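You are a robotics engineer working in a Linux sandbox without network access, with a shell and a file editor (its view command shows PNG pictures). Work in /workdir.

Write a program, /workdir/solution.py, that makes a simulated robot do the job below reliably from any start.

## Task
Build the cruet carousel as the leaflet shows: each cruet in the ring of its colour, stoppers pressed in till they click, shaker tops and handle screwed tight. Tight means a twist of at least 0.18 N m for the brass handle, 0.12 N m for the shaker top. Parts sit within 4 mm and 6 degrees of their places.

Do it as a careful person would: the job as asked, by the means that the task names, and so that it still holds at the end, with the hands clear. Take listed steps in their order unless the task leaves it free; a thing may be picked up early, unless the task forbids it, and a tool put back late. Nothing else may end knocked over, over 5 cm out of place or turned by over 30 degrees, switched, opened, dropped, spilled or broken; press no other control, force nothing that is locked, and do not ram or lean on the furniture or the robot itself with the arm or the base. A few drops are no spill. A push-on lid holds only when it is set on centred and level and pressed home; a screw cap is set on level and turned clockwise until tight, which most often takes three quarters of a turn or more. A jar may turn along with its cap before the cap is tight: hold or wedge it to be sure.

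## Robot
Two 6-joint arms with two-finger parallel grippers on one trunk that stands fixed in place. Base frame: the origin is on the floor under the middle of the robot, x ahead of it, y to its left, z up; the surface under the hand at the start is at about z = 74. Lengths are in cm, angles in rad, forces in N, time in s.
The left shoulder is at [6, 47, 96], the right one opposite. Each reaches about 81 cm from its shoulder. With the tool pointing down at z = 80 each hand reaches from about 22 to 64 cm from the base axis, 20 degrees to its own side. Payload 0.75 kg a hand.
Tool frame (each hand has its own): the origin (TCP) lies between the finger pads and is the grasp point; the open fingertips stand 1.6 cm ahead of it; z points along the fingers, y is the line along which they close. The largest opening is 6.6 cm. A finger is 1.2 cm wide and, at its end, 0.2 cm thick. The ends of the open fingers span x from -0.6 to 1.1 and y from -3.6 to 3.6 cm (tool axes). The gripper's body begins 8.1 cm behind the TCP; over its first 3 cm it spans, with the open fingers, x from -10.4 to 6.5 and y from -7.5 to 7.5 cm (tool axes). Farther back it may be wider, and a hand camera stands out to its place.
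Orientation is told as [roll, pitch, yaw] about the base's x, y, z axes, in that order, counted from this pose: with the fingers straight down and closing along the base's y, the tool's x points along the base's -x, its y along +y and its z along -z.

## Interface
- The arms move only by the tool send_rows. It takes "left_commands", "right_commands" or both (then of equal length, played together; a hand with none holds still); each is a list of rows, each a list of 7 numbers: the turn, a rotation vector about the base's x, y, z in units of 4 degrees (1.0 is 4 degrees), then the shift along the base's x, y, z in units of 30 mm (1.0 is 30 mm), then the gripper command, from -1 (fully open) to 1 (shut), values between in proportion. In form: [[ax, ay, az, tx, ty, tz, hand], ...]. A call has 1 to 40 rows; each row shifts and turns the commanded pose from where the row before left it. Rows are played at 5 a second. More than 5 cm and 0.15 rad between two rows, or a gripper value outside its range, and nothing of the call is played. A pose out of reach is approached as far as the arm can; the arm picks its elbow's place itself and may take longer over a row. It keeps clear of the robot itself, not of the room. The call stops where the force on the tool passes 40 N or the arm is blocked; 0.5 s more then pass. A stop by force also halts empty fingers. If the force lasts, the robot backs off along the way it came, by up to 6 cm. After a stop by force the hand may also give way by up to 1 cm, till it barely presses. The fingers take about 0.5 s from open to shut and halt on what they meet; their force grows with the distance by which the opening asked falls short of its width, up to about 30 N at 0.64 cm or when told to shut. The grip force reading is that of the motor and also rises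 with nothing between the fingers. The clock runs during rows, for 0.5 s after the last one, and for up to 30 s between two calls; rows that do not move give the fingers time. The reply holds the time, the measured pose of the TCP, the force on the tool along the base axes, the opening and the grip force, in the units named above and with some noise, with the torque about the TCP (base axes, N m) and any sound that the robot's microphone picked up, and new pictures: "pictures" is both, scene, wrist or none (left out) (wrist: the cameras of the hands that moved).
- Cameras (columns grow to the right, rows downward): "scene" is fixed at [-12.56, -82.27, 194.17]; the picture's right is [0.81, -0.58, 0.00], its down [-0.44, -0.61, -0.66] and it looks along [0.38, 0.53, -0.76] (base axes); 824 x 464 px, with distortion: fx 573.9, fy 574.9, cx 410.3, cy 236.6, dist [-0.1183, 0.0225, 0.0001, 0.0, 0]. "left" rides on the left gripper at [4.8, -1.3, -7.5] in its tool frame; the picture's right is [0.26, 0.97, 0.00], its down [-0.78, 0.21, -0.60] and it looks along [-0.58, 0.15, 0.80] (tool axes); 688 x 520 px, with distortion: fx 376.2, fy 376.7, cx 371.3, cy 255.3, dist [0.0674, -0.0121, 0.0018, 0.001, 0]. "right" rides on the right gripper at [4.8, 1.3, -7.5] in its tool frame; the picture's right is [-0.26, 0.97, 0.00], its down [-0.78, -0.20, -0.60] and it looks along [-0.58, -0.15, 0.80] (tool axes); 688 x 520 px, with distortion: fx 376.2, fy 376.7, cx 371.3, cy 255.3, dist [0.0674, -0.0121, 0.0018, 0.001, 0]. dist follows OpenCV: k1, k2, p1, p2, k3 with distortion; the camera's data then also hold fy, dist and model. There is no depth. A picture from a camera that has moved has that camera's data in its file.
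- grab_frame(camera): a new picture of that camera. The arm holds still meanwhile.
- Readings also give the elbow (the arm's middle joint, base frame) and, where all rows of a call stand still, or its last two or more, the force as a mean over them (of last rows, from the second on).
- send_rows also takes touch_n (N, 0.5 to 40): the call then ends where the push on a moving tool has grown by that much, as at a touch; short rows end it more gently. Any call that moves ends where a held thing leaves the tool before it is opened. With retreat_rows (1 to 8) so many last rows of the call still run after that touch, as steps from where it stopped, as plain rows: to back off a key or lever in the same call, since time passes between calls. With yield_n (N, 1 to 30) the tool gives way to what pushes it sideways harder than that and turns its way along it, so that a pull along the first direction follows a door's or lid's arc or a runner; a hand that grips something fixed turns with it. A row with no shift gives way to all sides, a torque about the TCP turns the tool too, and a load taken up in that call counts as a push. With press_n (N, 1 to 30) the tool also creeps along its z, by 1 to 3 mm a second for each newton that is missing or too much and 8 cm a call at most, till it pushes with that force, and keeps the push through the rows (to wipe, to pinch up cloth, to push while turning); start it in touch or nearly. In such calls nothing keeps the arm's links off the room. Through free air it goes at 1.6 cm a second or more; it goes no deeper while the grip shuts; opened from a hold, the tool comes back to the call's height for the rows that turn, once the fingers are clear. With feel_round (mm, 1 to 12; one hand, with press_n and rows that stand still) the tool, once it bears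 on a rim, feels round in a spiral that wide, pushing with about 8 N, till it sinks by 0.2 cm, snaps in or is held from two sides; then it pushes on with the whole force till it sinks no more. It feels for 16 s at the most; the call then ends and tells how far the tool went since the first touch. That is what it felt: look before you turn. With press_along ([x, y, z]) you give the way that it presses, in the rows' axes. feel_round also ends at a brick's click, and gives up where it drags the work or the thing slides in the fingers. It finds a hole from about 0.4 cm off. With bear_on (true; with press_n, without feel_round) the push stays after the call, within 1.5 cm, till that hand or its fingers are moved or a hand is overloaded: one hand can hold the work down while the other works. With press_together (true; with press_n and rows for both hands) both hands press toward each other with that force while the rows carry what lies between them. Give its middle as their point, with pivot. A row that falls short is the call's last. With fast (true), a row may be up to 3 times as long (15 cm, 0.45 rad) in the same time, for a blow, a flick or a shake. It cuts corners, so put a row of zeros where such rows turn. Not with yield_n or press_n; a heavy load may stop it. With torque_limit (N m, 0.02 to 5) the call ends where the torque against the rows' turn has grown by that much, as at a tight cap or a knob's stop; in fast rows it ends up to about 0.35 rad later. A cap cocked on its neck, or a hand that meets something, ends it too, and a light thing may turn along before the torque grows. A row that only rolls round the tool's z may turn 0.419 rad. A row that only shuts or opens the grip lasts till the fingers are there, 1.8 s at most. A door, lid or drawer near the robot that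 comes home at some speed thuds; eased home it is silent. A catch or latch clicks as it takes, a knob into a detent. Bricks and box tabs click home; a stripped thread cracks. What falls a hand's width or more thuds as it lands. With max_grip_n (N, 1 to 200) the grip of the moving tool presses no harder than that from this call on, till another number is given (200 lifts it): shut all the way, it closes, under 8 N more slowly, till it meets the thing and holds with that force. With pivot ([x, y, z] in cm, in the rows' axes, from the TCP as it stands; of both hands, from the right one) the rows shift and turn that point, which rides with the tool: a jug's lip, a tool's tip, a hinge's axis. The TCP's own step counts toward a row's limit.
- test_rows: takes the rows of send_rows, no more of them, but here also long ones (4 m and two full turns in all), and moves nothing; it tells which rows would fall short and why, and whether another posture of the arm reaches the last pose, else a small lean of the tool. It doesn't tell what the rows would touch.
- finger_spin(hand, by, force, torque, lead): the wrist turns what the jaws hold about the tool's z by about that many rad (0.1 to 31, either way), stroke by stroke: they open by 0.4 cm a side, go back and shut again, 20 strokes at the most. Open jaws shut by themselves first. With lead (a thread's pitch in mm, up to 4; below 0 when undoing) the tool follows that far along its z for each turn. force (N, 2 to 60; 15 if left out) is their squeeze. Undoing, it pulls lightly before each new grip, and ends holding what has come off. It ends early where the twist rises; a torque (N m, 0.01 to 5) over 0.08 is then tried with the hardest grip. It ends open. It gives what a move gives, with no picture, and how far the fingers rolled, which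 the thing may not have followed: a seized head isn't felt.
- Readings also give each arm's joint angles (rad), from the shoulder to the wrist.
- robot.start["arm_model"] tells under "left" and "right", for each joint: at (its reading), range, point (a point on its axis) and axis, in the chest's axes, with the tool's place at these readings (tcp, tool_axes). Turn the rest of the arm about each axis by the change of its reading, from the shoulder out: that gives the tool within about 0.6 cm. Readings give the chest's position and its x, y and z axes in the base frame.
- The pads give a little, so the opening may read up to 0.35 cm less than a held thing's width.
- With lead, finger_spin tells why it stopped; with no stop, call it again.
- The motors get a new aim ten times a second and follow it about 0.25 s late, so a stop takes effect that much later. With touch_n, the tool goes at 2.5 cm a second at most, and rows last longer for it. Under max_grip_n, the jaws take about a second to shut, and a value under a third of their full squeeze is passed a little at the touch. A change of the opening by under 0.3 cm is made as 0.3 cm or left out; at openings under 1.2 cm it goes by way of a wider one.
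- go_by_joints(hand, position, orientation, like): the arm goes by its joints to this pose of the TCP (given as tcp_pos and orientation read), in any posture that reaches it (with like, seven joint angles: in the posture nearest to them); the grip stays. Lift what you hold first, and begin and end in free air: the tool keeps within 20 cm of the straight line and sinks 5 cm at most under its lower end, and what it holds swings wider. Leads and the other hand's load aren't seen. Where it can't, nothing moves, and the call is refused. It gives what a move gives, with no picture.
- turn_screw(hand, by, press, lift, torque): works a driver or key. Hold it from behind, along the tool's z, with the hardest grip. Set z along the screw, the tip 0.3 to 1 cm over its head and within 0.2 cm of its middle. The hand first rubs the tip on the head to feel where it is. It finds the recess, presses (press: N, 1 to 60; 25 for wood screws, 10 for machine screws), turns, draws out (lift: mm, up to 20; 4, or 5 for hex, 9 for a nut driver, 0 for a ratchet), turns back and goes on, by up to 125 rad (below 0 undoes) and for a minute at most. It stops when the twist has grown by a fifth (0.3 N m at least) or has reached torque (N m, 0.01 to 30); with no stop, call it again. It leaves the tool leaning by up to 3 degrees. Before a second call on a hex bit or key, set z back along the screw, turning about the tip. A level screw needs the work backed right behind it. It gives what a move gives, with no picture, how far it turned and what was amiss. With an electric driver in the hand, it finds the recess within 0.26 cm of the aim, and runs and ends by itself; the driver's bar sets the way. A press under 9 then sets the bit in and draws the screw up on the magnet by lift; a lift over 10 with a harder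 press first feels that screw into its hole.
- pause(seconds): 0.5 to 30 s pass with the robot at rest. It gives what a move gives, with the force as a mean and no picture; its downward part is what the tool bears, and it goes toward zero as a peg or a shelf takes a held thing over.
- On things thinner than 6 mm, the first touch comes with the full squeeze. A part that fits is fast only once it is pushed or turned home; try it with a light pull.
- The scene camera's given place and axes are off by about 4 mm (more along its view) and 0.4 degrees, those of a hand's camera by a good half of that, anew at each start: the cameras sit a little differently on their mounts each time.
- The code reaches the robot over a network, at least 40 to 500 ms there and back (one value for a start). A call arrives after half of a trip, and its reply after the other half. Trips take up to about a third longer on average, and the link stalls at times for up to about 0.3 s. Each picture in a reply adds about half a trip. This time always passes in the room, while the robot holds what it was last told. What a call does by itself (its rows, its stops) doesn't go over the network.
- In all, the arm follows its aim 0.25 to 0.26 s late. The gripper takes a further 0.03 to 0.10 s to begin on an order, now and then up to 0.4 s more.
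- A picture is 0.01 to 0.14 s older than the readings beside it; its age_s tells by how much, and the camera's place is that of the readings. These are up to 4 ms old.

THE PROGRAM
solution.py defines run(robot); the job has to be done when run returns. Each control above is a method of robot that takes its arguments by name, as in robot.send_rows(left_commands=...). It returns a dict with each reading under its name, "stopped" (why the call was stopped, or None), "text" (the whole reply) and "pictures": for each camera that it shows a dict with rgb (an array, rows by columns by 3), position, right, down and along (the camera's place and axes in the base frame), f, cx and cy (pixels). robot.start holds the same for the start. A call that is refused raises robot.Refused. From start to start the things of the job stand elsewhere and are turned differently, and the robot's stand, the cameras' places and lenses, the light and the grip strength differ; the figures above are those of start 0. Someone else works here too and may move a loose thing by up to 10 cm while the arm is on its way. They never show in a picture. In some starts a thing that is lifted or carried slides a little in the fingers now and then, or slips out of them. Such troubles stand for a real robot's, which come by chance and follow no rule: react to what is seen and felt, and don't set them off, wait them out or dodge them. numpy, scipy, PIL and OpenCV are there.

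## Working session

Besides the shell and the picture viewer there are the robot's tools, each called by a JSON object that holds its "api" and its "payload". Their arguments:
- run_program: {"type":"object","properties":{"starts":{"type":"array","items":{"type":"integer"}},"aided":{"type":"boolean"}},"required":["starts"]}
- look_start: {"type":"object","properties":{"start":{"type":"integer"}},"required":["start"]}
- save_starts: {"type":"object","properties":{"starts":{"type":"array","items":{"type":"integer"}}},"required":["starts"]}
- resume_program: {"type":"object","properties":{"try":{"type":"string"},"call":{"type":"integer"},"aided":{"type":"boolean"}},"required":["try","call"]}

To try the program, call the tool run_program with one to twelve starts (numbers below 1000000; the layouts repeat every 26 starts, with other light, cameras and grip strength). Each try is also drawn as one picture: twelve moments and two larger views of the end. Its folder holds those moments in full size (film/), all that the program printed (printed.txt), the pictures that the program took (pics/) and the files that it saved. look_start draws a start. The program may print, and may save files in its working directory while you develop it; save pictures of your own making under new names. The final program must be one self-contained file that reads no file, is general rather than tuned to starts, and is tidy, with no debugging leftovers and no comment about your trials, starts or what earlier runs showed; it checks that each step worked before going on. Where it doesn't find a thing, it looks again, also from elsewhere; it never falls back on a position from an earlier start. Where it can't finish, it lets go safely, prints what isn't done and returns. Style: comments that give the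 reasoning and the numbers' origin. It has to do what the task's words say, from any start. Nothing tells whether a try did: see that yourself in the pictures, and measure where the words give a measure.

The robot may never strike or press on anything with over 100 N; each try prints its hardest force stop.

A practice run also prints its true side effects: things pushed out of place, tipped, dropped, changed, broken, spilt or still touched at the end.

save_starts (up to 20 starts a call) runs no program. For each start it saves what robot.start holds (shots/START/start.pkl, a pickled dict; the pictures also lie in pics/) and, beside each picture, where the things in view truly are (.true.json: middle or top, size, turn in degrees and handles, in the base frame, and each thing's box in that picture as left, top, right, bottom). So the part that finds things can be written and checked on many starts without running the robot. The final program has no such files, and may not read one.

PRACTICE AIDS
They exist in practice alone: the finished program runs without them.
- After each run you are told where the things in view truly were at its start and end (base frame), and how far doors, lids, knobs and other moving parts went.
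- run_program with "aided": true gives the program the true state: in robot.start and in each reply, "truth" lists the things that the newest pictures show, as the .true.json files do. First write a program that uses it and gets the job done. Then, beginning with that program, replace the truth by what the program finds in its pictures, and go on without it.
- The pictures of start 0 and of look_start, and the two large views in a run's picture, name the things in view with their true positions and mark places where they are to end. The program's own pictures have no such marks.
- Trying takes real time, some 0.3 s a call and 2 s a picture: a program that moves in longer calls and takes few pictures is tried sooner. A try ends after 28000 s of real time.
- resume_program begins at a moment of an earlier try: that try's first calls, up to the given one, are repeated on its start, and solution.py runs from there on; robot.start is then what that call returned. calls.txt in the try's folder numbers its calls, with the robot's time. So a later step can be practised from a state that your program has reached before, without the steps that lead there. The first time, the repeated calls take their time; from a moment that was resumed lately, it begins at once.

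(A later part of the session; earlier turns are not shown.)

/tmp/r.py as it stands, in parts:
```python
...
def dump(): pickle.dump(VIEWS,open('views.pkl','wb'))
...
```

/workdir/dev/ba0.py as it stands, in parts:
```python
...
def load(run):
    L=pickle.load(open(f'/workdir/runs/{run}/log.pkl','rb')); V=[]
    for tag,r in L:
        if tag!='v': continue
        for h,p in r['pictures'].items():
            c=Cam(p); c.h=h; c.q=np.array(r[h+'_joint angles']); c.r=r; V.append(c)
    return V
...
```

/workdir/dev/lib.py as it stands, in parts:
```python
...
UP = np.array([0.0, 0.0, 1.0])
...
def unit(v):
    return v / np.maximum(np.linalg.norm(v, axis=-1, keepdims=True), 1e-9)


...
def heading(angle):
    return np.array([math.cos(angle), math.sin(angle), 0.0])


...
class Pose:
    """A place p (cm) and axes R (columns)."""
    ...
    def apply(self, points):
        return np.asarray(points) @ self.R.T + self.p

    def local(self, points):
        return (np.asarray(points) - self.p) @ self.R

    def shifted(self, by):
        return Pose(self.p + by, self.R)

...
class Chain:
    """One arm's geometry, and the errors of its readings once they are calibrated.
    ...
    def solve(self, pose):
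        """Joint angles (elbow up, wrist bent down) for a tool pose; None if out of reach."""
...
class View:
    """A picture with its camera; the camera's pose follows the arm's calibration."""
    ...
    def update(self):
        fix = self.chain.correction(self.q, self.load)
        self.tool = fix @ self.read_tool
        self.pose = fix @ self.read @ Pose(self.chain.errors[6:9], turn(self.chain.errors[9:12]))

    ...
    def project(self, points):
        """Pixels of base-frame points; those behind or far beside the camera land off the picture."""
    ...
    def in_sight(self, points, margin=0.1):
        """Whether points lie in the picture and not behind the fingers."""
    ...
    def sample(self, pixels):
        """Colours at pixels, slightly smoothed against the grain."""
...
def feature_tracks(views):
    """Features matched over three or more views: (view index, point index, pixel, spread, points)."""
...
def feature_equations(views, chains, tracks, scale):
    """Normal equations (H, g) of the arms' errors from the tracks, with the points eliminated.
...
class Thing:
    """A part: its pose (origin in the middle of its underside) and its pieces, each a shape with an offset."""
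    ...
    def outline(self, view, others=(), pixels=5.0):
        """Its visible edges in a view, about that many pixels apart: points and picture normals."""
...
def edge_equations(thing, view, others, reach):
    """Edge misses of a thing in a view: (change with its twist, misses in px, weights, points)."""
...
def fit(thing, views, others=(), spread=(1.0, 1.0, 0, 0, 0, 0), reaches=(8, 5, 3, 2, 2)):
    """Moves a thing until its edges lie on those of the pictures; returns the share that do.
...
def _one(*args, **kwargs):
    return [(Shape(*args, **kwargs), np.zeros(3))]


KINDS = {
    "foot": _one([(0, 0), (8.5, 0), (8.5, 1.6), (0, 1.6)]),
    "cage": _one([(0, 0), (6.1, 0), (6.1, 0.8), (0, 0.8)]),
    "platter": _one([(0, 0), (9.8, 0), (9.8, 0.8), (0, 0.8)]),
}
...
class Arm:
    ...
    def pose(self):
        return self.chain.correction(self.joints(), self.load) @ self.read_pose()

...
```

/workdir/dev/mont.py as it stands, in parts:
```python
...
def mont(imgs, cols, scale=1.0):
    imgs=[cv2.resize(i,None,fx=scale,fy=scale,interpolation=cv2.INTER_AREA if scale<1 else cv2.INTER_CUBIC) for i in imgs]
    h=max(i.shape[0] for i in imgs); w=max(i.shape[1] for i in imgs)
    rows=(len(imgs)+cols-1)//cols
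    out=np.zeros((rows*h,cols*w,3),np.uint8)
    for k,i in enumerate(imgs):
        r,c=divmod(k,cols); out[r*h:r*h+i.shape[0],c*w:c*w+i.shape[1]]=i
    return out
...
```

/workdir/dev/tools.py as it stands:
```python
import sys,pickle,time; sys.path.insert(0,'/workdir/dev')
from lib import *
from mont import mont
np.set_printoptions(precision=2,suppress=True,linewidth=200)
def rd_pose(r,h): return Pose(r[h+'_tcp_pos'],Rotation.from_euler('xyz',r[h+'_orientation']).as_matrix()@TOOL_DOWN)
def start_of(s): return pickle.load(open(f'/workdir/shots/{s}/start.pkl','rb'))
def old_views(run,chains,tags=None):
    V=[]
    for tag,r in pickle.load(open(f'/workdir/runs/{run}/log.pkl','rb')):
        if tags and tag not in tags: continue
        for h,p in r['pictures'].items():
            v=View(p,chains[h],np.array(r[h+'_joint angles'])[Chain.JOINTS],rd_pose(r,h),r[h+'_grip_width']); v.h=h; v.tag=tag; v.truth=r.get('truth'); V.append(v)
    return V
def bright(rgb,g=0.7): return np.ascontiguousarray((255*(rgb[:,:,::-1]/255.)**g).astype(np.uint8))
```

```bash
cd /workdir && cat dev/ex4.py dev/ex5.py dev/t5.py dev/mont.py; python3 -c "
import pickle
V=pickle.load(open('runs/007_start0/views.pkl','rb'))
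print(len(V)); print([ (i,v['tag']) for i,v in enumerate(V)])"; ls start0/pics v
```

```text
def run(robot):
    link=Link(robot); A={h:Arm(link,h) for h in('left','right')}
    E=pickle.load(open('/workdir/dev/cal0.pkl','rb'))[0]
    for h in A: A[h].chain.errors=E[h]
    print(robot.grab_frame(camera='left').keys())
    jobs=[('right',[(33,-30.2,76),(34,-37,75.5),(38,-35,75.5),(42,-36.5,75.5),(41,-30.3,78),(49.3,-30.3,77.5),(49.3,-37.7,78),(56,-31.3,79.5),(57.3,-37.7,79.5),(53.6,-49,75.5),(45.5,-11.8,80)]),
          ('left',[(31,24,75.5),(41.7,27.2,75),(48,28.5,78),(47.7,12.8,76)])]
    for h,targets in jobs:
        a=A[h]
        for T in targets:
            for dy,lean,d in((-.9,0,15),(0,0,15),(.9,0,15),(-.6,.45,17),(.5,.45,17)):
                g=cam_at(a,T,d,a.bearing(T)+dy,lean)
                zmin=85.5 if (h=='right' and T[0]>40 and T[1]>-45) or T[0]==48 else 80.5 if T[0]<35 or T[1]>20 or T[1]<-45 else 83.5
                while g.p[2]<zmin: d+=0.5; g=cam_at(a,T,d,a.bearing(T)+dy,lean)
                if a.joints_for(g) is None: print('no',T); continue
                up=max(a.pose().p[2],g.p[2],87); P=a.pose()
                mid=[x for x in(P.shifted(UP*(up-P.p[2])),g.shifted(UP*(up-g.p[2]))) if a.joints_for(x) is not None]
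                a.move(*mid,g); es=[]
                for i in range(4):
                    e=a.pose().twist_to(g); es.append(f'{10*np.hypot(*e[:2]):.1f}/{10*e[2]:.1f}/{np.degrees(np.linalg.norm(e[3:])):.1f}')
                    if i<3: a.move(g,pace=1.5)
                print(' '.join(es),link.reply['stopped'],'reach' in link.reply['text'])
                keep(a.look(),str(T),h)
        a.move(a.pose().shifted([-5,0,8]),Pose([30,-35 if h=='right' else 35,100],attitude(0)))
    dump()
def run(robot):
    link=Link(robot); a=Arm(link,'right'); out=[]
    a.move(Pose([44,-15,88],attitude(0.7,0.2)))
    S={'c':np.zeros(6)}
    def play(offs,tag):
        rows=[]
        for o in offs:
            o=np.array(o,float); rows.append(row(o-S['c'],-1)); S['c']=o
        link.send({a:rows}); P=a.read_pose()
        out.append((tag,S['c'].copy(),P.p,P.R,a.joints(),a.reading('wrist_force'),a.reading('ft_torque')))
    rng=np.random.default_rng(0)
    z=np.r_[0,0,1,0,0,0.]; y=np.r_[-.64,.77,0,0,0,0.]; x=np.r_[.77,.64,0,0,0,0.]
    play([-z*1,-z*2],'pre')
    for i in range(20): play([S['c']-z*0.03],'z')
    play([S['c']+y*1],'pre')
    for i in range(20): play([S['c']+y*0.03],'y')
    c=S['c'].copy()
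    for i in range(10): play([c+z*1.,c+z*2,c+z*2,c+z*1.3,c+z*.6,c],'rep')
    for i in range(14):
        d=np.r_[rng.uniform(-.15,.15,3),0,0,0]; play([c+d+(z+y*.4)*k for k in(1,2,2,1.3,.6,0)],'off')
    J=a.chain.jacobian(a.joints()); b=J@(Arm.PLAY*[1,1,-1,1,1,1])
    for i in range(14):
        d=np.r_[rng.uniform(-.15,.15,3),0,0,0]; play([c+d+b*k for k in(2.2,2.2,-1.9,-1.9,1.6,1.6,-1.3,-1.3,1,1,-.7,-.7,0)],'deg')
    for i in range(14):
        d=np.r_[rng.uniform(-.15,.15,3),0,0,0]; play([c+d+z*k for k in(1,2,2,1.3,.6,0)],'vert')
    pickle.dump(out,open('out.pkl','wb'))
from tools import *
import glob
B=np.array([[.77,.64,0],[-.64,.77,0],[0,0,1]])
for f in sorted(glob.glob('/workdir/runs/*/out.pkl'))[-2:]:
    o=pickle.load(open(f,'rb')); print(f)
    tags=np.array([x[0] for x in o]); c=np.array([x[1][:3] for x in o]); p=np.array([x[2] for x in o]); q=np.degrees([x[4] for x in o])
    e=10*(p-c-(p[0]-c[0]))@B.T
    for t,k in(('z',2),('y',1)):
        I=np.where(tags==t)[0]; d=10*(p[I]-p[I-1])@B.T
        for m in range(3): print(t,m,' '.join(f'{x:4.1f}' for x in d[:,m]))
    for t in('rep','off','deg','vert'):
        I=tags==t; print(t,'mean',e[I].mean(0),'std',e[I].std(0),'q std',q[I].std(0))
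        if t in('rep','vert'):
          for m in range(3): print('   ',' '.join(f'{x:4.1f}' for x in e[I,m]))
import cv2, numpy as np, sys
def mont(imgs, cols, scale=1.0):
    imgs=[cv2.resize(i,None,fx=scale,fy=scale,interpolation=cv2.INTER_AREA if scale<1 else cv2.INTER_CUBIC) for i in imgs]
    h=max(i.shape[0] for i in imgs); w=max(i.shape[1] for i in imgs)
    rows=(len(imgs)+cols-1)//cols
    out=np.zeros((rows*h,cols*w,3),np.uint8)
    for k,i in enumerate(imgs):
        r,c=divmod(k,cols); out[r*h:r*h+i.shape[0],c*w:c*w+i.shape[1]]=i
    return out
if __name__=='__main__':
    out=sys.argv[1]; cols=int(sys.argv[2]); sc=float(sys.argv[3])
    imgs=[]
    for f in sys.argv[4:]:
        i=cv2.imread(f); cv2.putText(i,f[-40:],(5,20),0,0.6,(0,255,255),2); imgs.append(i)
    cv2.imwrite(out,mont(imgs,cols,sc))
75
[(0, '(33, -30.2, 76)'), (1, '(33, -30.2, 76)'), (2, '(33, -30.2, 76)'), (3, '(33, -30.2, 76)'), (4, '(33, -30.2, 76)'), (5, '(34, -37, 75.5)'), (6, '(34, -37, 75.5)'), (7, '(34, -37, 75.5)'), (8, '(34, -37, 75.5)'), (9, '(34, -37, 75.5)'), (10, '(38, -35, 75.5)'), (11, '(38, -35, 75.5)'), (12, '(38, -35, 75.5)'), (13, '(38, -35, 75.5)'), (14, '(38, -35, 75.5)'), (15, '(42, -36.5, 75.5)'), (16, '(42, -36.5, 75.5)'), (17, '(42, -36.5, 75.5)'), (18, '(42, -36.5, 75.5)'), (19, '(42, -36.5, 75.5)'), (20, '(41, -30.3, 78)'), (21, '(41, -30.3, 78)'), (22, '(41, -30.3, 78)'), (23, '(41, -30.3, 78)'), (24, '(41, -30.3, 78)'), (25, '(49.3, -30.3, 77.5)'), (26, '(49.3, -30.3, 77.5)'), (27, '(49.3, -30.3, 77.5)'), (28, '(49.3, -30.3, 77.5)'), (29, '(49.3, -30.3, 77.5)'), (30, '(49.3, -37.7, 78)'), (31, '(49.3, -37.7, 78)'), (32, '(49.3, -37.7, 78)'), (33, '(49.3, -37.7, 78)'), (34, '(49.3, -37.7, 78)'), (35, '(56, -31.3, 79.5)'), (36, '(56, -31.3, 79.5)'), (37, '(56, -31.3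, 79.5)'), (38, '(56, -31.3, 79.5)'), (39, '(56, -31.3, 79.5)'), (40, '(57.3, -37.7, 79.5)'), (41, '(57.3, -37.7, 79.5)'), (42, '(57.3, -37.7, 79.5)'), (43, '(57.3, -37.7, 79.5)'), (44, '(57.3, -37.7, 79.5)'), (45, '(53.6, -49, 75.5)'), (46, '(53.6, -49, 75.5)'), (47, '(53.6, -49, 75.5)'), (48, '(53.6, -49, 75.5)'), (49, '(53.6, -49, 75.5)'), (50, '(45.5, -11.8, 80)'), (51, '(45.5, -11.8, 80)'), (52, '(45.5, -11.8, 80)'), (53, '(45.5, -11.8, 80)'), (54, '(45.5, -11.8, 80)'), (55, '(31, 24, 75.5)'), (56, '(31, 24, 75.5)'), (57, '(31, 24, 75.5)'), (58, '(31, 24, 75.5)'), (59, '(31, 24, 75.5)'), (60, '(41.7, 27.2, 75)'), (61, '(41.7, 27.2, 75)'), (62, '(41.7, 27.2, 75)'), (63, '(41.7, 27.2, 75)'), (64, '(41.7, 27.2, 75)'), (65, '(48, 28.5, 78)'), (66, '(48, 28.5, 78)'), (67, '(48, 28.5, 78)'), (68, '(48, 28.5, 78)'), (69, '(48, 28.5, 78)'), (70, '(47.7, 12.8, 76)'), (71, '(47.7, 12.8, 76)'), (72, '(47.7, 12.8, 76)'), (73, '(47.7, 12.8, 76)'), (74, '(47.7, 12.8, 76)')]
start0/pics:
000_left.json
000_left.png
000_right.json
000_right.png
000_scene.json
000_scene.png

v:
a.png
b.png
```

View /workdir/start0/pics/000_scene.png

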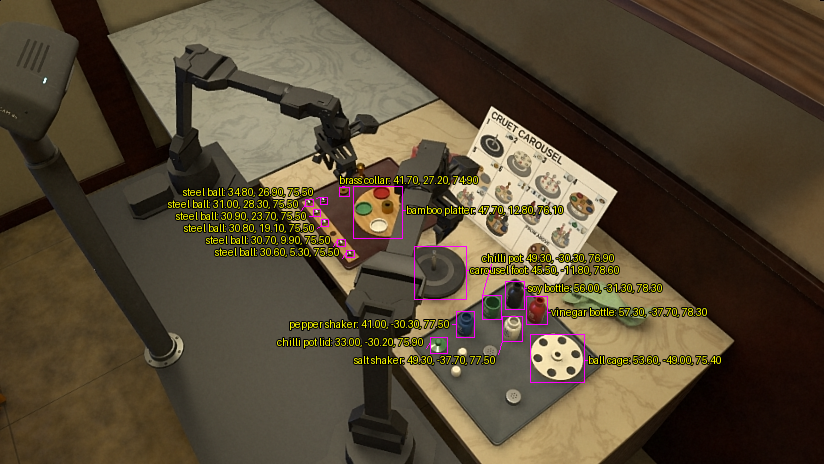

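```bash
cd /workdir/dev && cat >> tools.py <<'E'
def kept_views(run,s,chains=None):
    st=start_of(s); C=chains or {h:Chain(st,h) for h in('left','right')}; V=[]
    for d in pickle.load(open(f'/workdir/runs/{run}/views.pkl','rb')):
        if chains is None: C[d['side']].errors=d['errors'].copy()
        R=d['read'][1]
        pic=dict(rgb=d['rgb'],position=d['read'][0],right=R[:,0],down=R[:,1],along=R[:,2],f=d['focal'][0],fy=d['focal'][1],cx=d['centre'][0],cy=d['centre'][1],dist=d['dist'])
        v=View(pic,C[d['side']],d['q'],Pose(*d['tool']),d['opening'],d['load']); v.h=d['side']; v.tag=d['tag']; V.append(v)
    return C,V
def upright(im): return np.ascontiguousarray(im[::-1,::-1])
E
cat > t6.py <<'E'
from tools import *
C,V=kept_views('007_start0',0)
cv2.imwrite('/workdir/v/a.png',mont([upright(bright(V[i].rgb)) for i in (3,6,13,16,24,28)],3,0.9))
cv2.imwrite('/workdir/v/b.png',mont([upright(bright(V[i].rgb)) for i in (38,48,53,58,68,73)],3,0.9))
E
python3 t6.py
```

```text
(no output)
```

View /workdir/v/a.png

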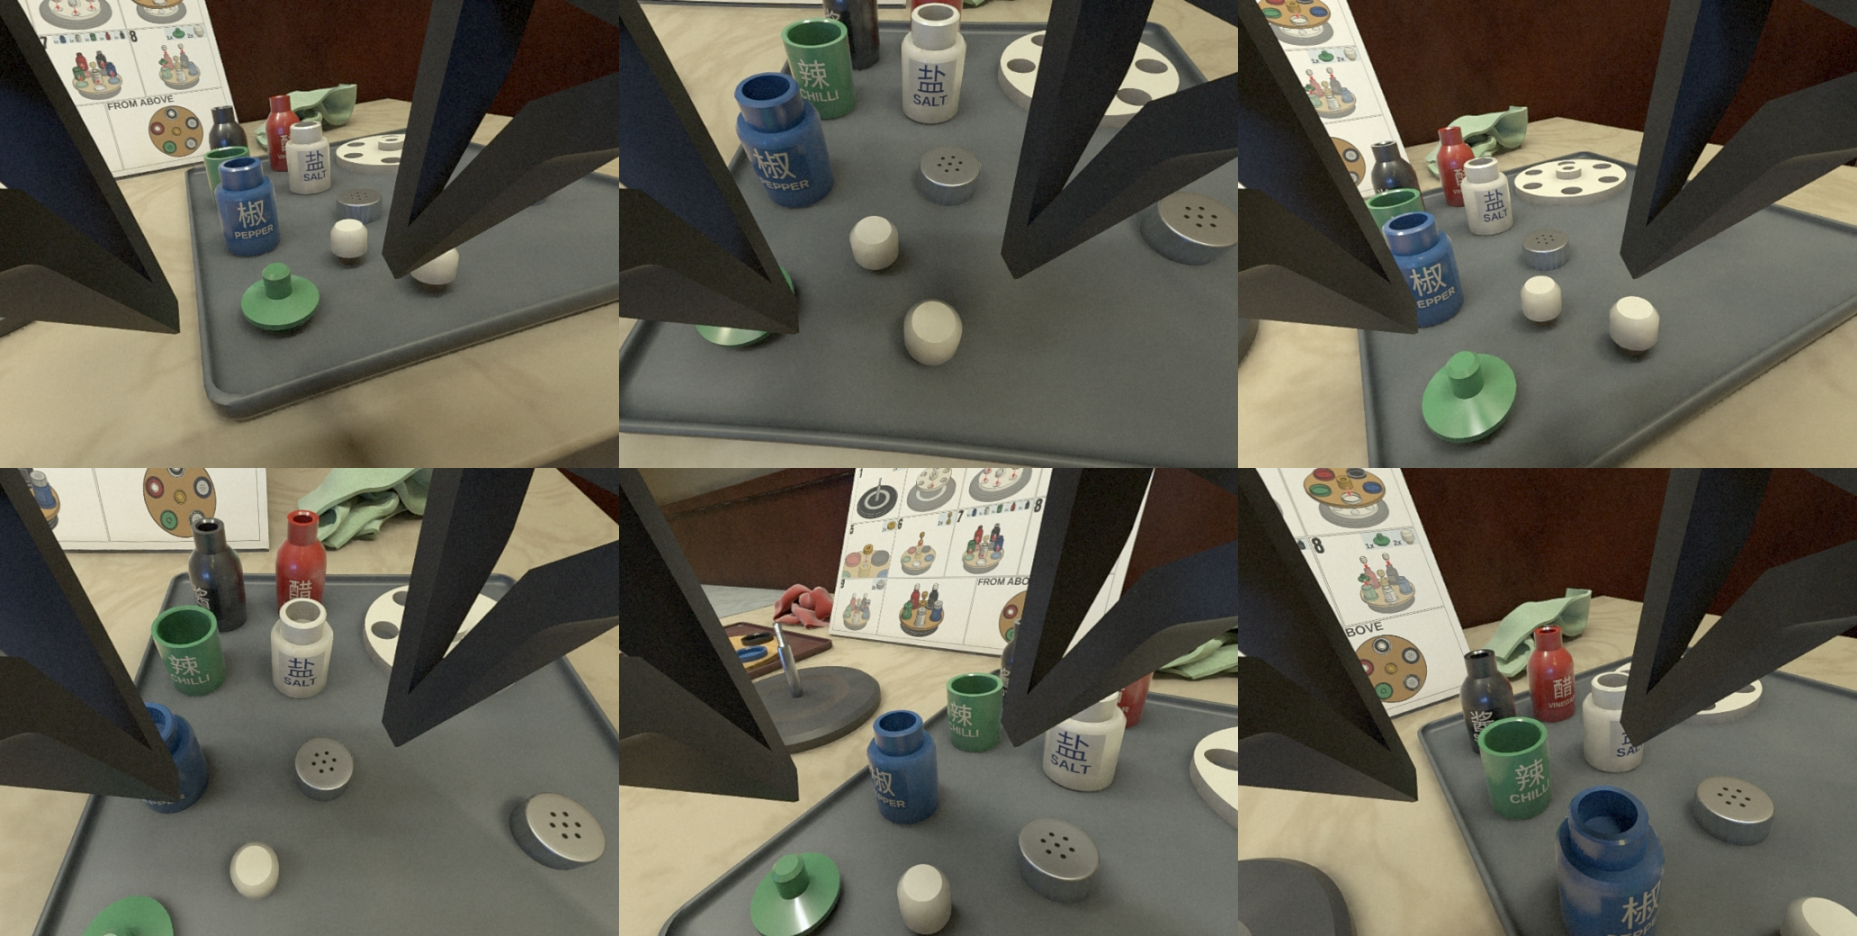

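View /workdir/v/b.png

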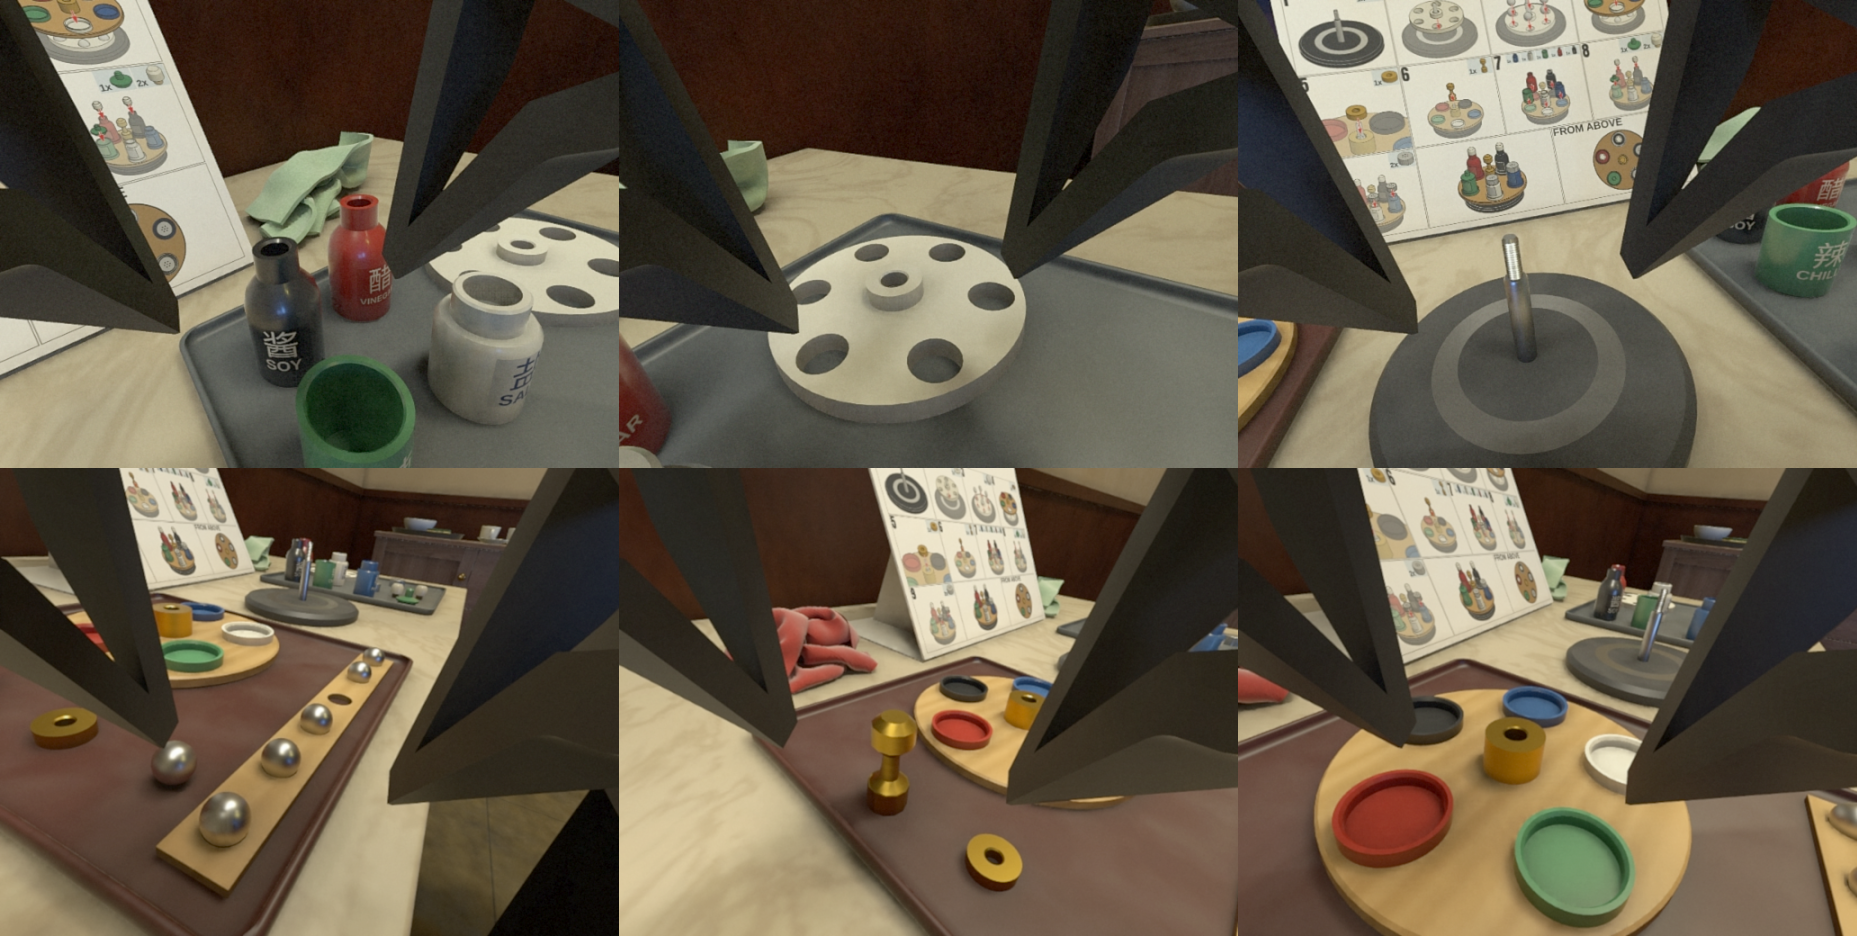

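```bash
cd /workdir/dev && cat > t7.py <<'E'
from tools import *
# recalibrate start 0 with near and far views together
st=start_of(0); C={h:Chain(st,h) for h in('left','right')}; ch=list(C.values())
E,_=pickle.load(open('cal0.pkl','rb'))
for h in C: C[h].errors=E[h].copy()
V=old_views('005_start0',C,('v',))[::3]+kept_views('007_start0',0,C)[1][::2]
t=time.time(); tr=feature_tracks(V); print(time.time()-t,len(tr[0]),len(tr[4]))
pickle.dump(tr,open('tr0b.pkl','wb'))
E
time python3 t7.py
cat > t8.py <<'E'
from tools import *
st=start_of(0); C={h:Chain(st,h) for h in('left','right')}; ch=list(C.values())
E,_=pickle.load(open('cal0.pkl','rb'))
V=old_views('005_start0',C,('v',))[::3]+kept_views('007_start0',0,C)[1][::2]
for give in ([0,0,0,0,0,0],[0,.1,.1,.5,.5,.5],[0,0,0,1,1,1],[0,0,0,-1,-1,-1],[0,-.1,-.1,0,0,0],[0,.1,.1,0,0,0]):
  Chain.GIVE=np.radians(give)
  for h in C: C[h].errors=E[h].copy()
  for v in V: v.update()
  tr=pickle.load(open('tr0b.pkl','rb'))
  for it in range(10):
    H,g,fol,ok=feature_equations(V,ch,tr,max(1.5,20*0.6**it))
    w=np.tile(Chain.SPREAD,2)**-2.; x=np.r_[ch[0].errors,ch[1].errors]
    d=-np.linalg.solve(H+np.diag(w),g+w*x); fol(d)
    for k,c in enumerate(ch): c.errors+=d[12*k:12*k+12]
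    for v in V: v.update()
  print(give,ok)
  for c in ch: print('   ',np.degrees(c.errors[:6]),c.errors[6:9],np.degrees(c.errors[9:]))
E
time python3 t8.py
```

```text
57.00300145149231 5918 1364
[0, 0, 0, 0, 0, 0] 0.9219330855018587
    [ 0.3   0.16 -0.14 -1.7   0.5  -2.61] [-0.25 -0.08 -0.03] [0.06 0.15 0.16]
    [ 0.25  0.21 -0.85  0.02  0.85 -4.38] [ 0.04 -0.16 -0.35] [-0.2   0.1  -0.07]
[0, 0.1, 0.1, 0.5, 0.5, 0.5] 0.8893207164582629
    [ 0.74 -1.21  0.26 -1.85  0.25 -2.54] [-0.33 -0.13  0.23] [0.28 0.28 0.24]
    [ 0.29 -1.16 -0.09  0.02  0.55 -4.78] [ 0.05 -0.11 -0.21] [-0.02 -0.09  0.31]
[0, 0, 0, 1, 1, 1] 0.9146671172693478
    [ 0.36  0.25 -0.09 -1.74  0.29 -2.51] [-0.28 -0.34  0.36] [0.01 0.15 0.19]
    [ 0.13  0.49 -0.83  0.05  0.68 -4.4 ] [ 0.06 -0.23 -0.19] [-0.13  0.11 -0.09]
[0, 0, 0, -1, -1, -1] 0.9151740452855694
    [ 0.24  0.08 -0.2  -1.67  0.72 -2.67] [-0.22  0.18 -0.42] [0.13 0.13 0.16]
    [ 0.35 -0.07 -0.87 -0.01  1.   -4.37] [ 0.02 -0.09 -0.51] [-0.25  0.09 -0.05]
[0, -0.1, -0.1, 0, 0, 0] 0.8883068604258195
    [-0.17  1.56 -0.62 -1.57  0.75 -2.37] [-0.18 -0.18 -0.07] [-0.15 -0.13  0.37]
    [ 0.14  1.67 -1.57  0.04  1.04 -4.6 ] [ 0.09 -0.23 -0.41] [-0.33 -0.06  0.03]
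[0, 0.1, 0.1, 0, 0, 0] 0.8954038526529233
    [ 0.73 -1.25  0.25 -1.83  0.35 -2.6 ] [-0.32 -0.01  0.02] [0.29 0.31 0.23]
    [ 0.35 -1.31 -0.1   0.01  0.64 -4.63] [ 0.03 -0.08 -0.3 ] [-0.06 -0.01  0.22]
real	0m57.715s
user	1m42.991s
sys	0m1.713s

real	0m3.931s
user	0m7.115s
sys	0m0.288s
```

```bash
cd /workdir/dev && cat > t9.py <<'E'
from tools import *
import lib
st=start_of(0); C={h:Chain(st,h) for h in('left','right')}; ch=list(C.values())
E,_=pickle.load(open('cal0.pkl','rb'))
for h in C: C[h].errors=E[h].copy()
V=old_views('005_start0',C,('v',))[::3]+kept_views('007_start0',0,C)[1][::2]
tr=pickle.load(open('tr0b.pkl','rb'))
for it in range(12):
    H,g,fol,ok=feature_equations(V,ch,tr,max(1.5,20*0.6**it))
    w=np.tile(Chain.SPREAD,2)**-2.; x=np.r_[ch[0].errors,ch[1].errors]
    d=-np.linalg.solve(H+np.diag(w),g+w*x); fol(d)
    for k,c in enumerate(ch): c.errors+=d[12*k:12*k+12]
    for v in V: v.update()
pickle.dump({h:C[h].errors for h in C},open('cal0b.pkl','wb'))
P=tr[4]
for name,m in (('rtray',(P[:,1]<-28)&(P[:,0]<60)&(P[:,1]>-55)&(P[:,0]>31)),('mid',(abs(P[:,1]+12)<12)&(P[:,0]<62)),('ltray',(P[:,1]>3)&(P[:,1]<30)&(P[:,0]<58))):
    z=P[m,2]; h,e=np.histogram(z,np.arange(73,77,.1)); print(name,[(round(a,1),b) for a,b in zip(e,h) if b>2])
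E
python3 t9.py
cat > prof.py <<'E'
from tools import *
import lib
st=start_of(0); C={h:Chain(st,h) for h in('left','right')}
E=pickle.load(open('cal0b.pkl','rb'))
for h in C: C[h].errors=E[h].copy()
V=kept_views('007_start0',0,C)[1]
def rectified(v,c,R,Z,ppc=60,sec=None):
    d=v.pose.p-c; d[2]=0; d=unit(d); e=np.cross(UP,d)
    rs=np.arange(-R,R,1/ppc); zs=np.arange(Z,-0.7,-1/ppc)
    P=c+rs[None,:,None]*e+zs[:,None,None]*UP
    uv=v.project(P).astype(np.float32)
    im=cv2.remap(bright(v.rgb,0.6),uv,None,cv2.INTER_CUBIC)
    return im
def crop(v,thing,half,out=420,draw=True,others=()):
    c=thing.pose.apply(UP*thing.height/2); uv=v.project(c[None])[0]; s=half*v.focal[0]/v.pose.local(c)[2]
    k=out/(2*s); M=np.array([[-k,0,out/2+k*uv[0]],[0,-k,out/2+k*uv[1]]])
    im=cv2.warpAffine(bright(v.rgb,0.65),M,(out,out),flags=cv2.INTER_CUBIC)
    if draw:
        p,n=thing.outline(v,others,3.0)
        for q in v.project(p)@M[:,:2].T+M[:,2]: cv2.circle(im,(int(round(q[0])),int(round(q[1]))),1,(255,0,255),-1)
    return im
def good_views(thing,maxd=22,share=.9):
    W=[]
    for v in V:
        if np.linalg.norm(v.pose.p-thing.pose.p)<maxd:
            P=thing.pose.apply(np.concatenate([np.array([thing.radius*heading(a)+UP*z for a in np.arange(8)*.785]) for z in(0,thing.height)]))
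            if v.in_sight(P).mean()>=share: W.append(v)
    return W
def elev(v,t): d=v.pose.p-t.pose.p; return math.atan2(d[2],math.hypot(d[0],d[1]))
E
cat > t10.py <<'E'
from prof import *
one=lib._one
KINDS.update(
 stopper=one([(0,0),(.55,0),(.55,.9),(.7,.9),(1,1.3),(1,2.2),(.7,2.6),(0,2.6)]),
 top=one([(0,0),(1.55,0),(1.55,1.2),(0,1.2)]),
 lid=one([(0,0),(1.55,0),(1.55,.5),(2,.5),(2,.8),(.6,1.6),(.6,2.8),(0,2.8)]),
 handle=one([(0,0),(.9,0),(.9,1.5),(.45,2),(.45,3.5),(1.1,4),(1.1,5),(.7,5.4),(0,5.4)]),
 collar=one([(.45,0),(1.4,0),(1.4,.8),(.45,.8)]),
)
rows=[]
for k,p in (('stopper',(34,-37)),('stopper',(38,-35)),('top',(42,-36.5)),('lid',(33.1,-30.1)),('handle',(48,28.5)),('collar',(41.8,27.3))):
    t=Thing(k,Pose([*p,74.5])); W=good_views(t); s=fit(t,W,spread=(1,1,0,0,0,0),reaches=(25,15,10,6,4,3))
    print(k,t.pose.p,s,len(W))
    W.sort(key=lambda v:elev(v,t)); W=[W[0],W[1],W[len(W)//2],W[-1]]
    rows+=[crop(v,t,max(t.radius,t.height/2)*1.5,300) for v in W]
cv2.imwrite('/workdir/v/a.png',mont(rows,4))
E
python3 t10.py
```

```text
rtray [(np.float64(75.6), np.int64(7)), (np.float64(75.7), np.int64(8)), (np.float64(75.8), np.int64(4)), (np.float64(76.2), np.int64(14)), (np.float64(76.3), np.int64(9)), (np.float64(76.4), np.int64(11)), (np.float64(76.5), np.int64(7)), (np.float64(76.6), np.int64(11)), (np.float64(76.7), np.int64(6)), (np.float64(76.8), np.int64(6))]
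mid [(np.float64(73.9), np.int64(4)), (np.float64(74.0), np.int64(8)), (np.float64(74.1), np.int64(19)), (np.float64(74.2), np.int64(25)), (np.float64(74.4), np.int64(3)), (np.float64(74.5), np.int64(3))]
ltray [(np.float64(74.5), np.int64(3)), (np.float64(75.1), np.int64(4)), (np.float64(75.2), np.int64(3)), (np.float64(75.3), np.int64(12)), (np.float64(75.4), np.int64(4)), (np.float64(75.5), np.int64(10)), (np.float64(75.6), np.int64(12)), (np.float64(75.7), np.int64(8)), (np.float64(75.8), np.int64(8)), (np.float64(75.9), np.int64(3)), (np.float64(76.0), np.int64(8)), (np.float64(76.1), np.int64(13)), (np.float64(76.2), np.int64(3)), (np.float64(76.3), np.int64(6)), (np.float64(76.4), np.int64(7)), (np.float64(76.5), np.int64(9)), (np.float64(76.6), np.int64(5))]
stopper [ 33.93 -36.96  74.5 ] 0.10149225451908557 17
stopper [ 38.07 -35.04  74.5 ] 0.07840164206052623 20
top [ 42.06 -36.57  74.5 ] 0.07923714164177163 14
lid [ 33.32 -29.95  74.5 ] 0.2548872867521939 7
handle [48.14 28.54 74.5 ] 0.13003118869644711 5
collar [41.78 27.27 74.5 ] 0.40280994959591027 6
```

View /workdir/v/a.png

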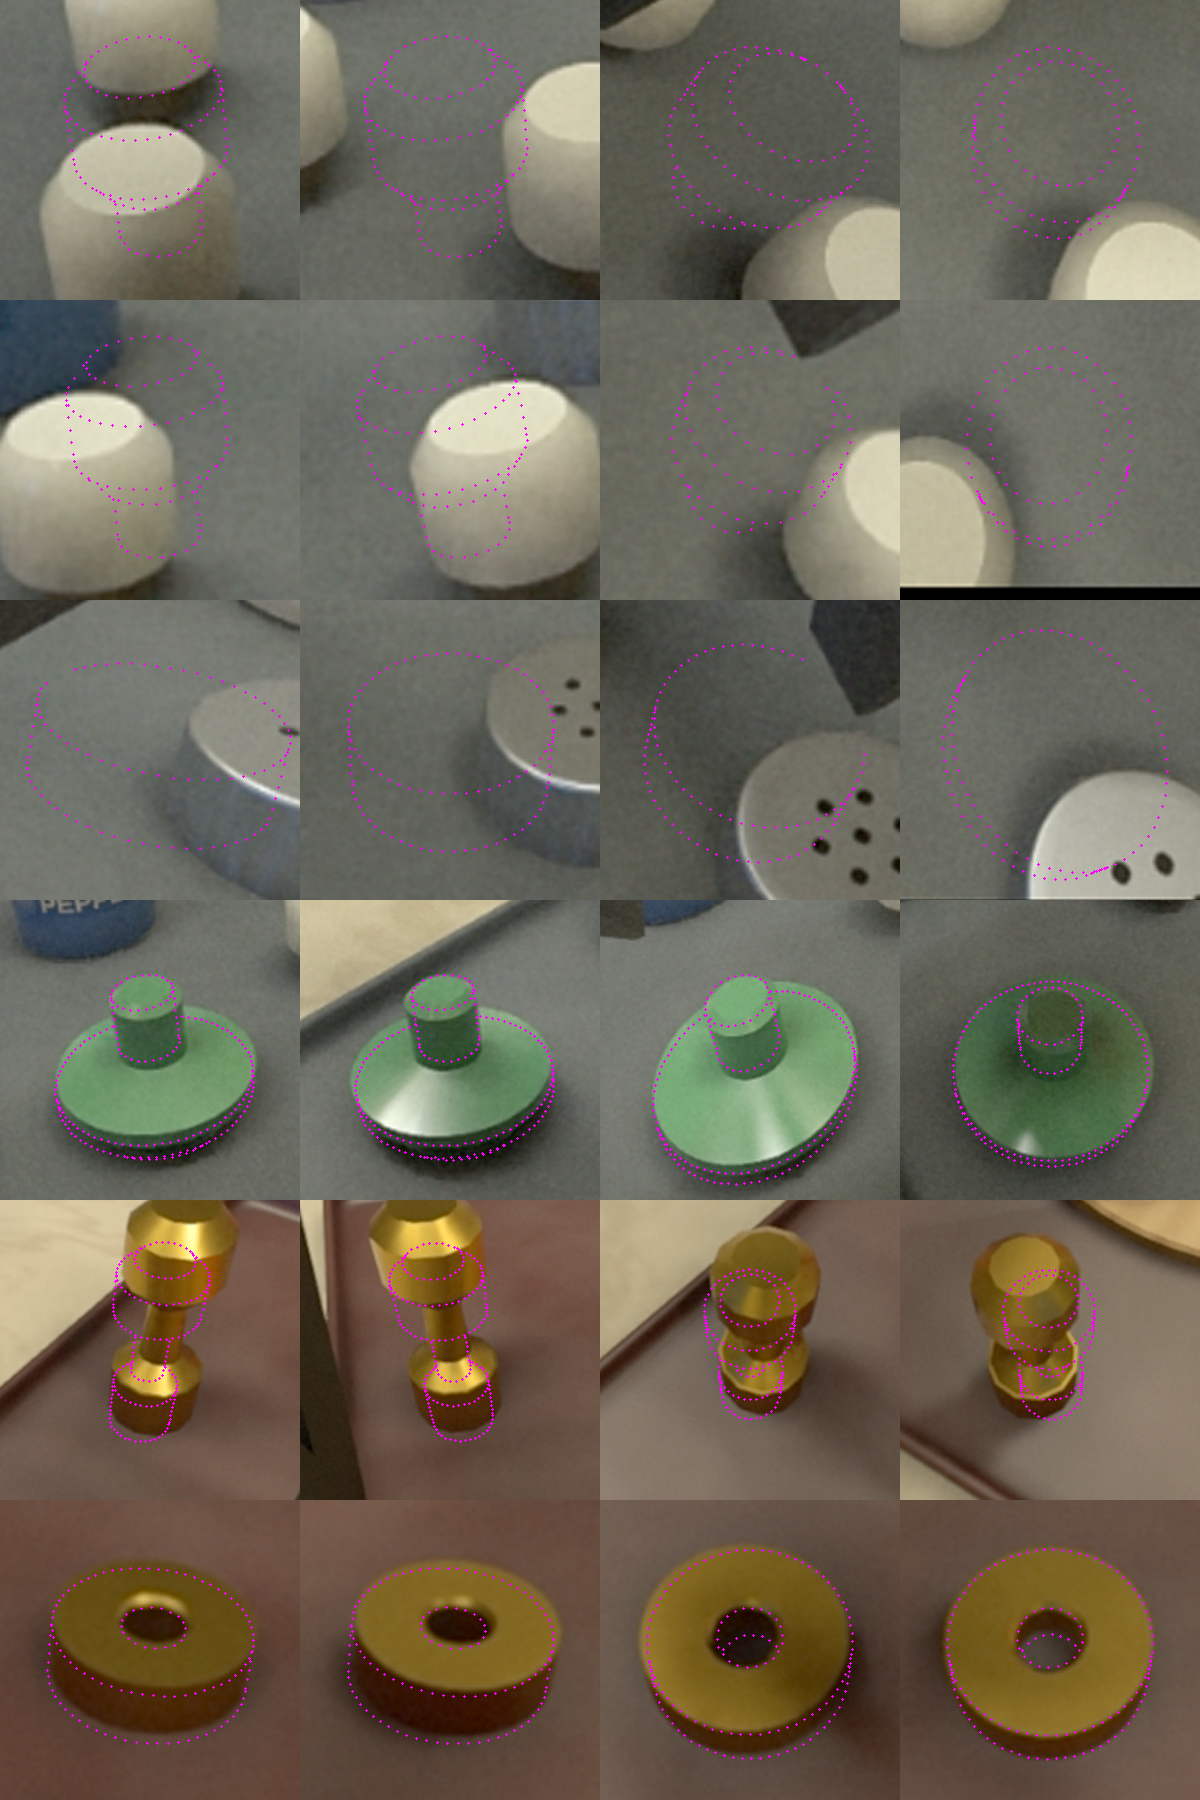

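```bash
cd /workdir/dev && cat >> prof.py <<'E'
def circle_search(c,r,zs,span=3,maxd=24):
    best=(-1,)
    W=[v for v in V if np.linalg.norm(v.pose.p-c)<maxd and v.in_sight(c[None]+[[0,0,0],[1,0,0],[-1,0,0],[0,1,0],[0,-1,0]]).all()][:14]
    phi=np.linspace(0,2*np.pi,16,endpoint=False); e=np.c_[np.cos(phi),np.sin(phi),0*phi]; t=np.c_[-np.sin(phi),np.cos(phi),0*phi]
    g=np.arange(-span,span,.08); X,Y=np.meshgrid(g,g)
    for z in zs:
        P=np.stack([c[0]+X,c[1]+Y,0*X+z],-1)[...,None,:]+r*e; tot=0
        for v in W:
            uv=v.project(P); a=unit(v.project(P[len(g)//2,len(g)//2]+0.01*t)-uv[len(g)//2,len(g)//2]); nn=a[...,::-1]*[1,-1]
            A=v.sample(uv+nn*1.5);B=v.sample(uv-nn*1.5)
            s=np.linalg.norm(A-B,axis=-1)/np.sqrt((A+B).mean(-1)/2+15); tot=tot+(s/(s+2)).mean(-1)
        k=np.unravel_index(tot.argmax(),tot.shape)
        if tot[k]>best[0]: best=(tot[k],c[0]+X[k],c[1]+Y[k],z)
    return np.array(best)/[len(W),1,1,1]
def pfit(kind,secf,par,places,z0=74.62,rims=None,reaches=(12,8,6,4,3,3,2,2,2,2),prior=.15,fixed=(),maxd=22,share=.8,others=(),limbs=True,zs=.05):
    """secf(**par) -> section; fits par and the places"""
    names=[n for n in par if n not in fixed]; par=dict(par); p0=dict(par)
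    def build():
        s=np.array(secf(**par),float); KINDS[kind]=lib._one(s,rims=None if rims is None else s[rims],limbs=limbs); return s
    build(); T=[Thing(kind,Pose([*p,z0])) for p in places]; WW=[good_views(t,maxd,share) for t in T]
    n=len(names)+3*len(T)
    for reach in reaches:
        s=build(); D=np.array([(np.array(secf(**{**par,k:par[k]+1e-3}))-s)/1e-3 for k in names])
        H=np.zeros((n,n)); g=np.zeros(n); good=cnt=0
        for i,(t,W) in enumerate(zip(T,WW)):
            T[i]=t=Thing(kind,t.pose)
            for v in W:
                J,off,w,P=edge_equations(t,v,others,reach)
                if len(P)<6: continue
                L=t.pose.local(P); rz=np.c_[np.hypot(L[:,0],L[:,1]),L[:,2]]
                a,b=s[:-1],s[1:]; u=np.clip(((rz[:,None]-a)*(b-a)).sum(-1)/np.maximum(((b-a)**2).sum(-1),1e-9),0,1)
                k=np.linalg.norm(a+u[...,None]*(b-a)-rz[:,None],axis=-1).argmin(1); u=u[np.arange(len(k)),k]
                d=D[:,k]*(1-u)[:,None]+D[:,k+1]*u[:,None]
                rad=unit(L*[1,1,0]); Jp=(d[...,0]*(J[:,:3]*rad).sum(1)+d[...,1]*J[:,2]).T
                A=np.zeros((len(P),n)); A[:,:len(names)]=Jp; A[:,len(names)+3*i:len(names)+3*i+3]=J[:,:3]
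                N=J[:,:3]@v.pose.R[:,:2]*0.03   # each view may be 0.3 mm off
                M=np.linalg.inv(N.T@(N*w[:,None])+np.eye(2)*4); B=A.T@(N*w[:,None])
                H+=A.T@(A*w[:,None])-B@M@B.T; g+=A.T@(w*off)-B@M@(N.T@(w*off)); good+=w.sum(); cnt+=len(w)
        for j,k in enumerate(names): H[j,j]+=10/prior**2; g[j]-=10*(par[k]-p0[k])/prior**2
        for i,t in enumerate(T): j=len(names)+3*i+2; H[j,j]+=10/zs**2; g[j]-=10*(t.pose.p[2]-z0)/zs**2
        d=np.linalg.solve(H+1e-3*np.eye(n),g)
        for j,k in enumerate(names): par[k]+=d[j]
        for i,t in enumerate(T): t.pose=t.pose.shifted(d[len(names)+3*i:][:3])
    s=build(); T=[Thing(kind,t.pose) for t in T]
    print(kind,{k:round(float(x),2) for k,x in par.items()},[t.pose.p for t in T],'share %.2f'%(good/cnt),[len(W) for W in WW])
    return T,WW
def show(t,W,n=5,size=360,k=1.35,draw=True):
    W=sorted(W,key=lambda v:elev(v,t)); I=np.round(np.linspace(0,1,n)**1.6*(len(W)-1)).astype(int)
    return [crop(W[i],t,max(t.radius,t.height/2)*k,size,draw) for i in I]
E
cat > t10.py <<'E'
from prof import *
for c,r,zs in (((33,-38,77),.72,np.arange(76.4,78,.15)),((37,-35,77),.72,np.arange(76.4,78,.15)),((42,-38,76),1.55,np.arange(75.5,76.6,.15)),((40,-47,76),1.55,np.arange(75.5,76.6,.15)),((48,28.5,81),.75,np.arange(80.2,82.5,.15))):
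    print(circle_search(np.array(c,float),r,zs))
E
time python3 t10.py
```

```text
[  0.47  32.24 -38.12  77.15]
[  0.57  36.24 -35.28  77.15]
[  0.53  41.8  -38.76  76.1 ]
[  0.4   38.6  -50.    76.55]
[ 0.65 48.76 28.54 80.95]
real	0m4.584s
user	0m4.651s
sys	0m0.128s
```

```bash
cd /workdir/dev && cat > t10.py <<'E'
from prof import *
rows=[]
T,W=pfit('stopper',lambda r0,z0,r1,r2,z2,z3,r4,z4:[(0,0),(r0,0),(r0,z0),(r1,z0),(r2,z2),(r2,z3),(r4,z4),(0,z4)],dict(r0=.5,z0=.8,r1=.75,r2=1,z2=1.1,z3=2.1,r4=.72,z4=2.55),[(32.24,-38.12),(36.24,-35.28)],rims=[1,3,4,6],reaches=(5,4,3,3,2,2,2))
rows+=show(T[0],W[0])
T,W=pfit('top',lambda r,z,r1,z1:[(0,0),(r,0),(r,z),(r1,z1),(0,z1)],dict(r=1.65,z=1.35,r1=1.55,z1=1.5),[(41.8,-38.76)],reaches=(5,4,3,3,2,2,2))
rows+=show(T[0],W[0])
T,W=pfit('lid',lambda r0,z0,r1,z1,r2,z2,z3,r4,z4:[(0,0),(r0,0),(r0,z0),(r1,z0),(r1,z1),(r2,z2),(r2,z3),(r4,z4),(0,z4)],dict(r0=1.55,z0=.6,r1=2,z1=.9,r2=.7,z2=1.5,z3=2.65,r4=.55,z4=2.8),[(33.3,-29.95)],reaches=(5,4,3,3,2,2,2))
rows+=show(T[0],W[0])
T,W=pfit('handle',lambda r0,z0,r1,z1,z2,r3,z3,z4,r5,z5:[(0,0),(r0,0),(r0,z0),(r1,z1),(r1,z2),(r3,z3),(r3,z4),(r5,z5),(0,z5)],dict(r0=1.1,z0=1.6,r1=.5,z1=2.1,z2=4.3,r3=1.25,z3=4.7,z4=5.8,r5=.75,z5=6.4),[(48.76,28.54)],reaches=(8,6,5,4,3,3,2,2,2),prior=.3)
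rows+=show(T[0],W[0])
T,W=pfit('collar',lambda r0,r1,r,z:[(r0,0),(r,0),(r,z),(r1,z),(r0,z-.05)],dict(r0=.45,r1=.5,r=1.4,z=.8),[(41.78,27.27)],rims=[0,1,2,3],reaches=(5,4,3,3,2,2,2))
rows+=show(T[0],W[0])
cv2.imwrite('/workdir/v/a.png',mont(rows,5))
E
time python3 t10.py
```

```text
stopper {'r0': 0.54, 'z0': 0.71, 'r1': 0.79, 'r2': 1.1, 'z2': 1.19, 'z3': 2.05, 'r4': 0.81, 'z4': 2.53} [array([ 32.16, -38.09,  74.62]), array([ 36.25, -35.28,  74.62])] share 0.52 [17, 21]
top {'r': 1.65, 'z': 1.56, 'r1': 1.65, 'z1': 1.56} [array([ 41.84, -38.76,  74.63])] share 0.61 [13]
lid {'r0': 1.49, 'z0': 0.68, 'r1': 2.0, 'z1': 0.98, 'r2': 0.69, 'z2': 1.42, 'z3': 2.58, 'r4': 0.5, 'z4': 2.8} [array([ 33.23, -30.  ,  74.63])] share 0.59 [10]
handle {'r0': 1.26, 'z0': 1.59, 'r1': 0.55, 'z1': 2.09, 'z2': 4.3, 'r3': 1.27, 'z3': 4.61, 'z4': 5.81, 'r5': 0.78, 'z5': 6.33} [array([48.75, 28.55, 74.62])] share 0.60 [5]
collar {'r0': 0.49, 'r1': 0.5, 'r': 1.41, 'z': 0.79} [array([41.73, 27.3 , 74.66])] share 0.56 [7]
real	0m1.302s
user	0m1.379s
sys	0m0.152s
```

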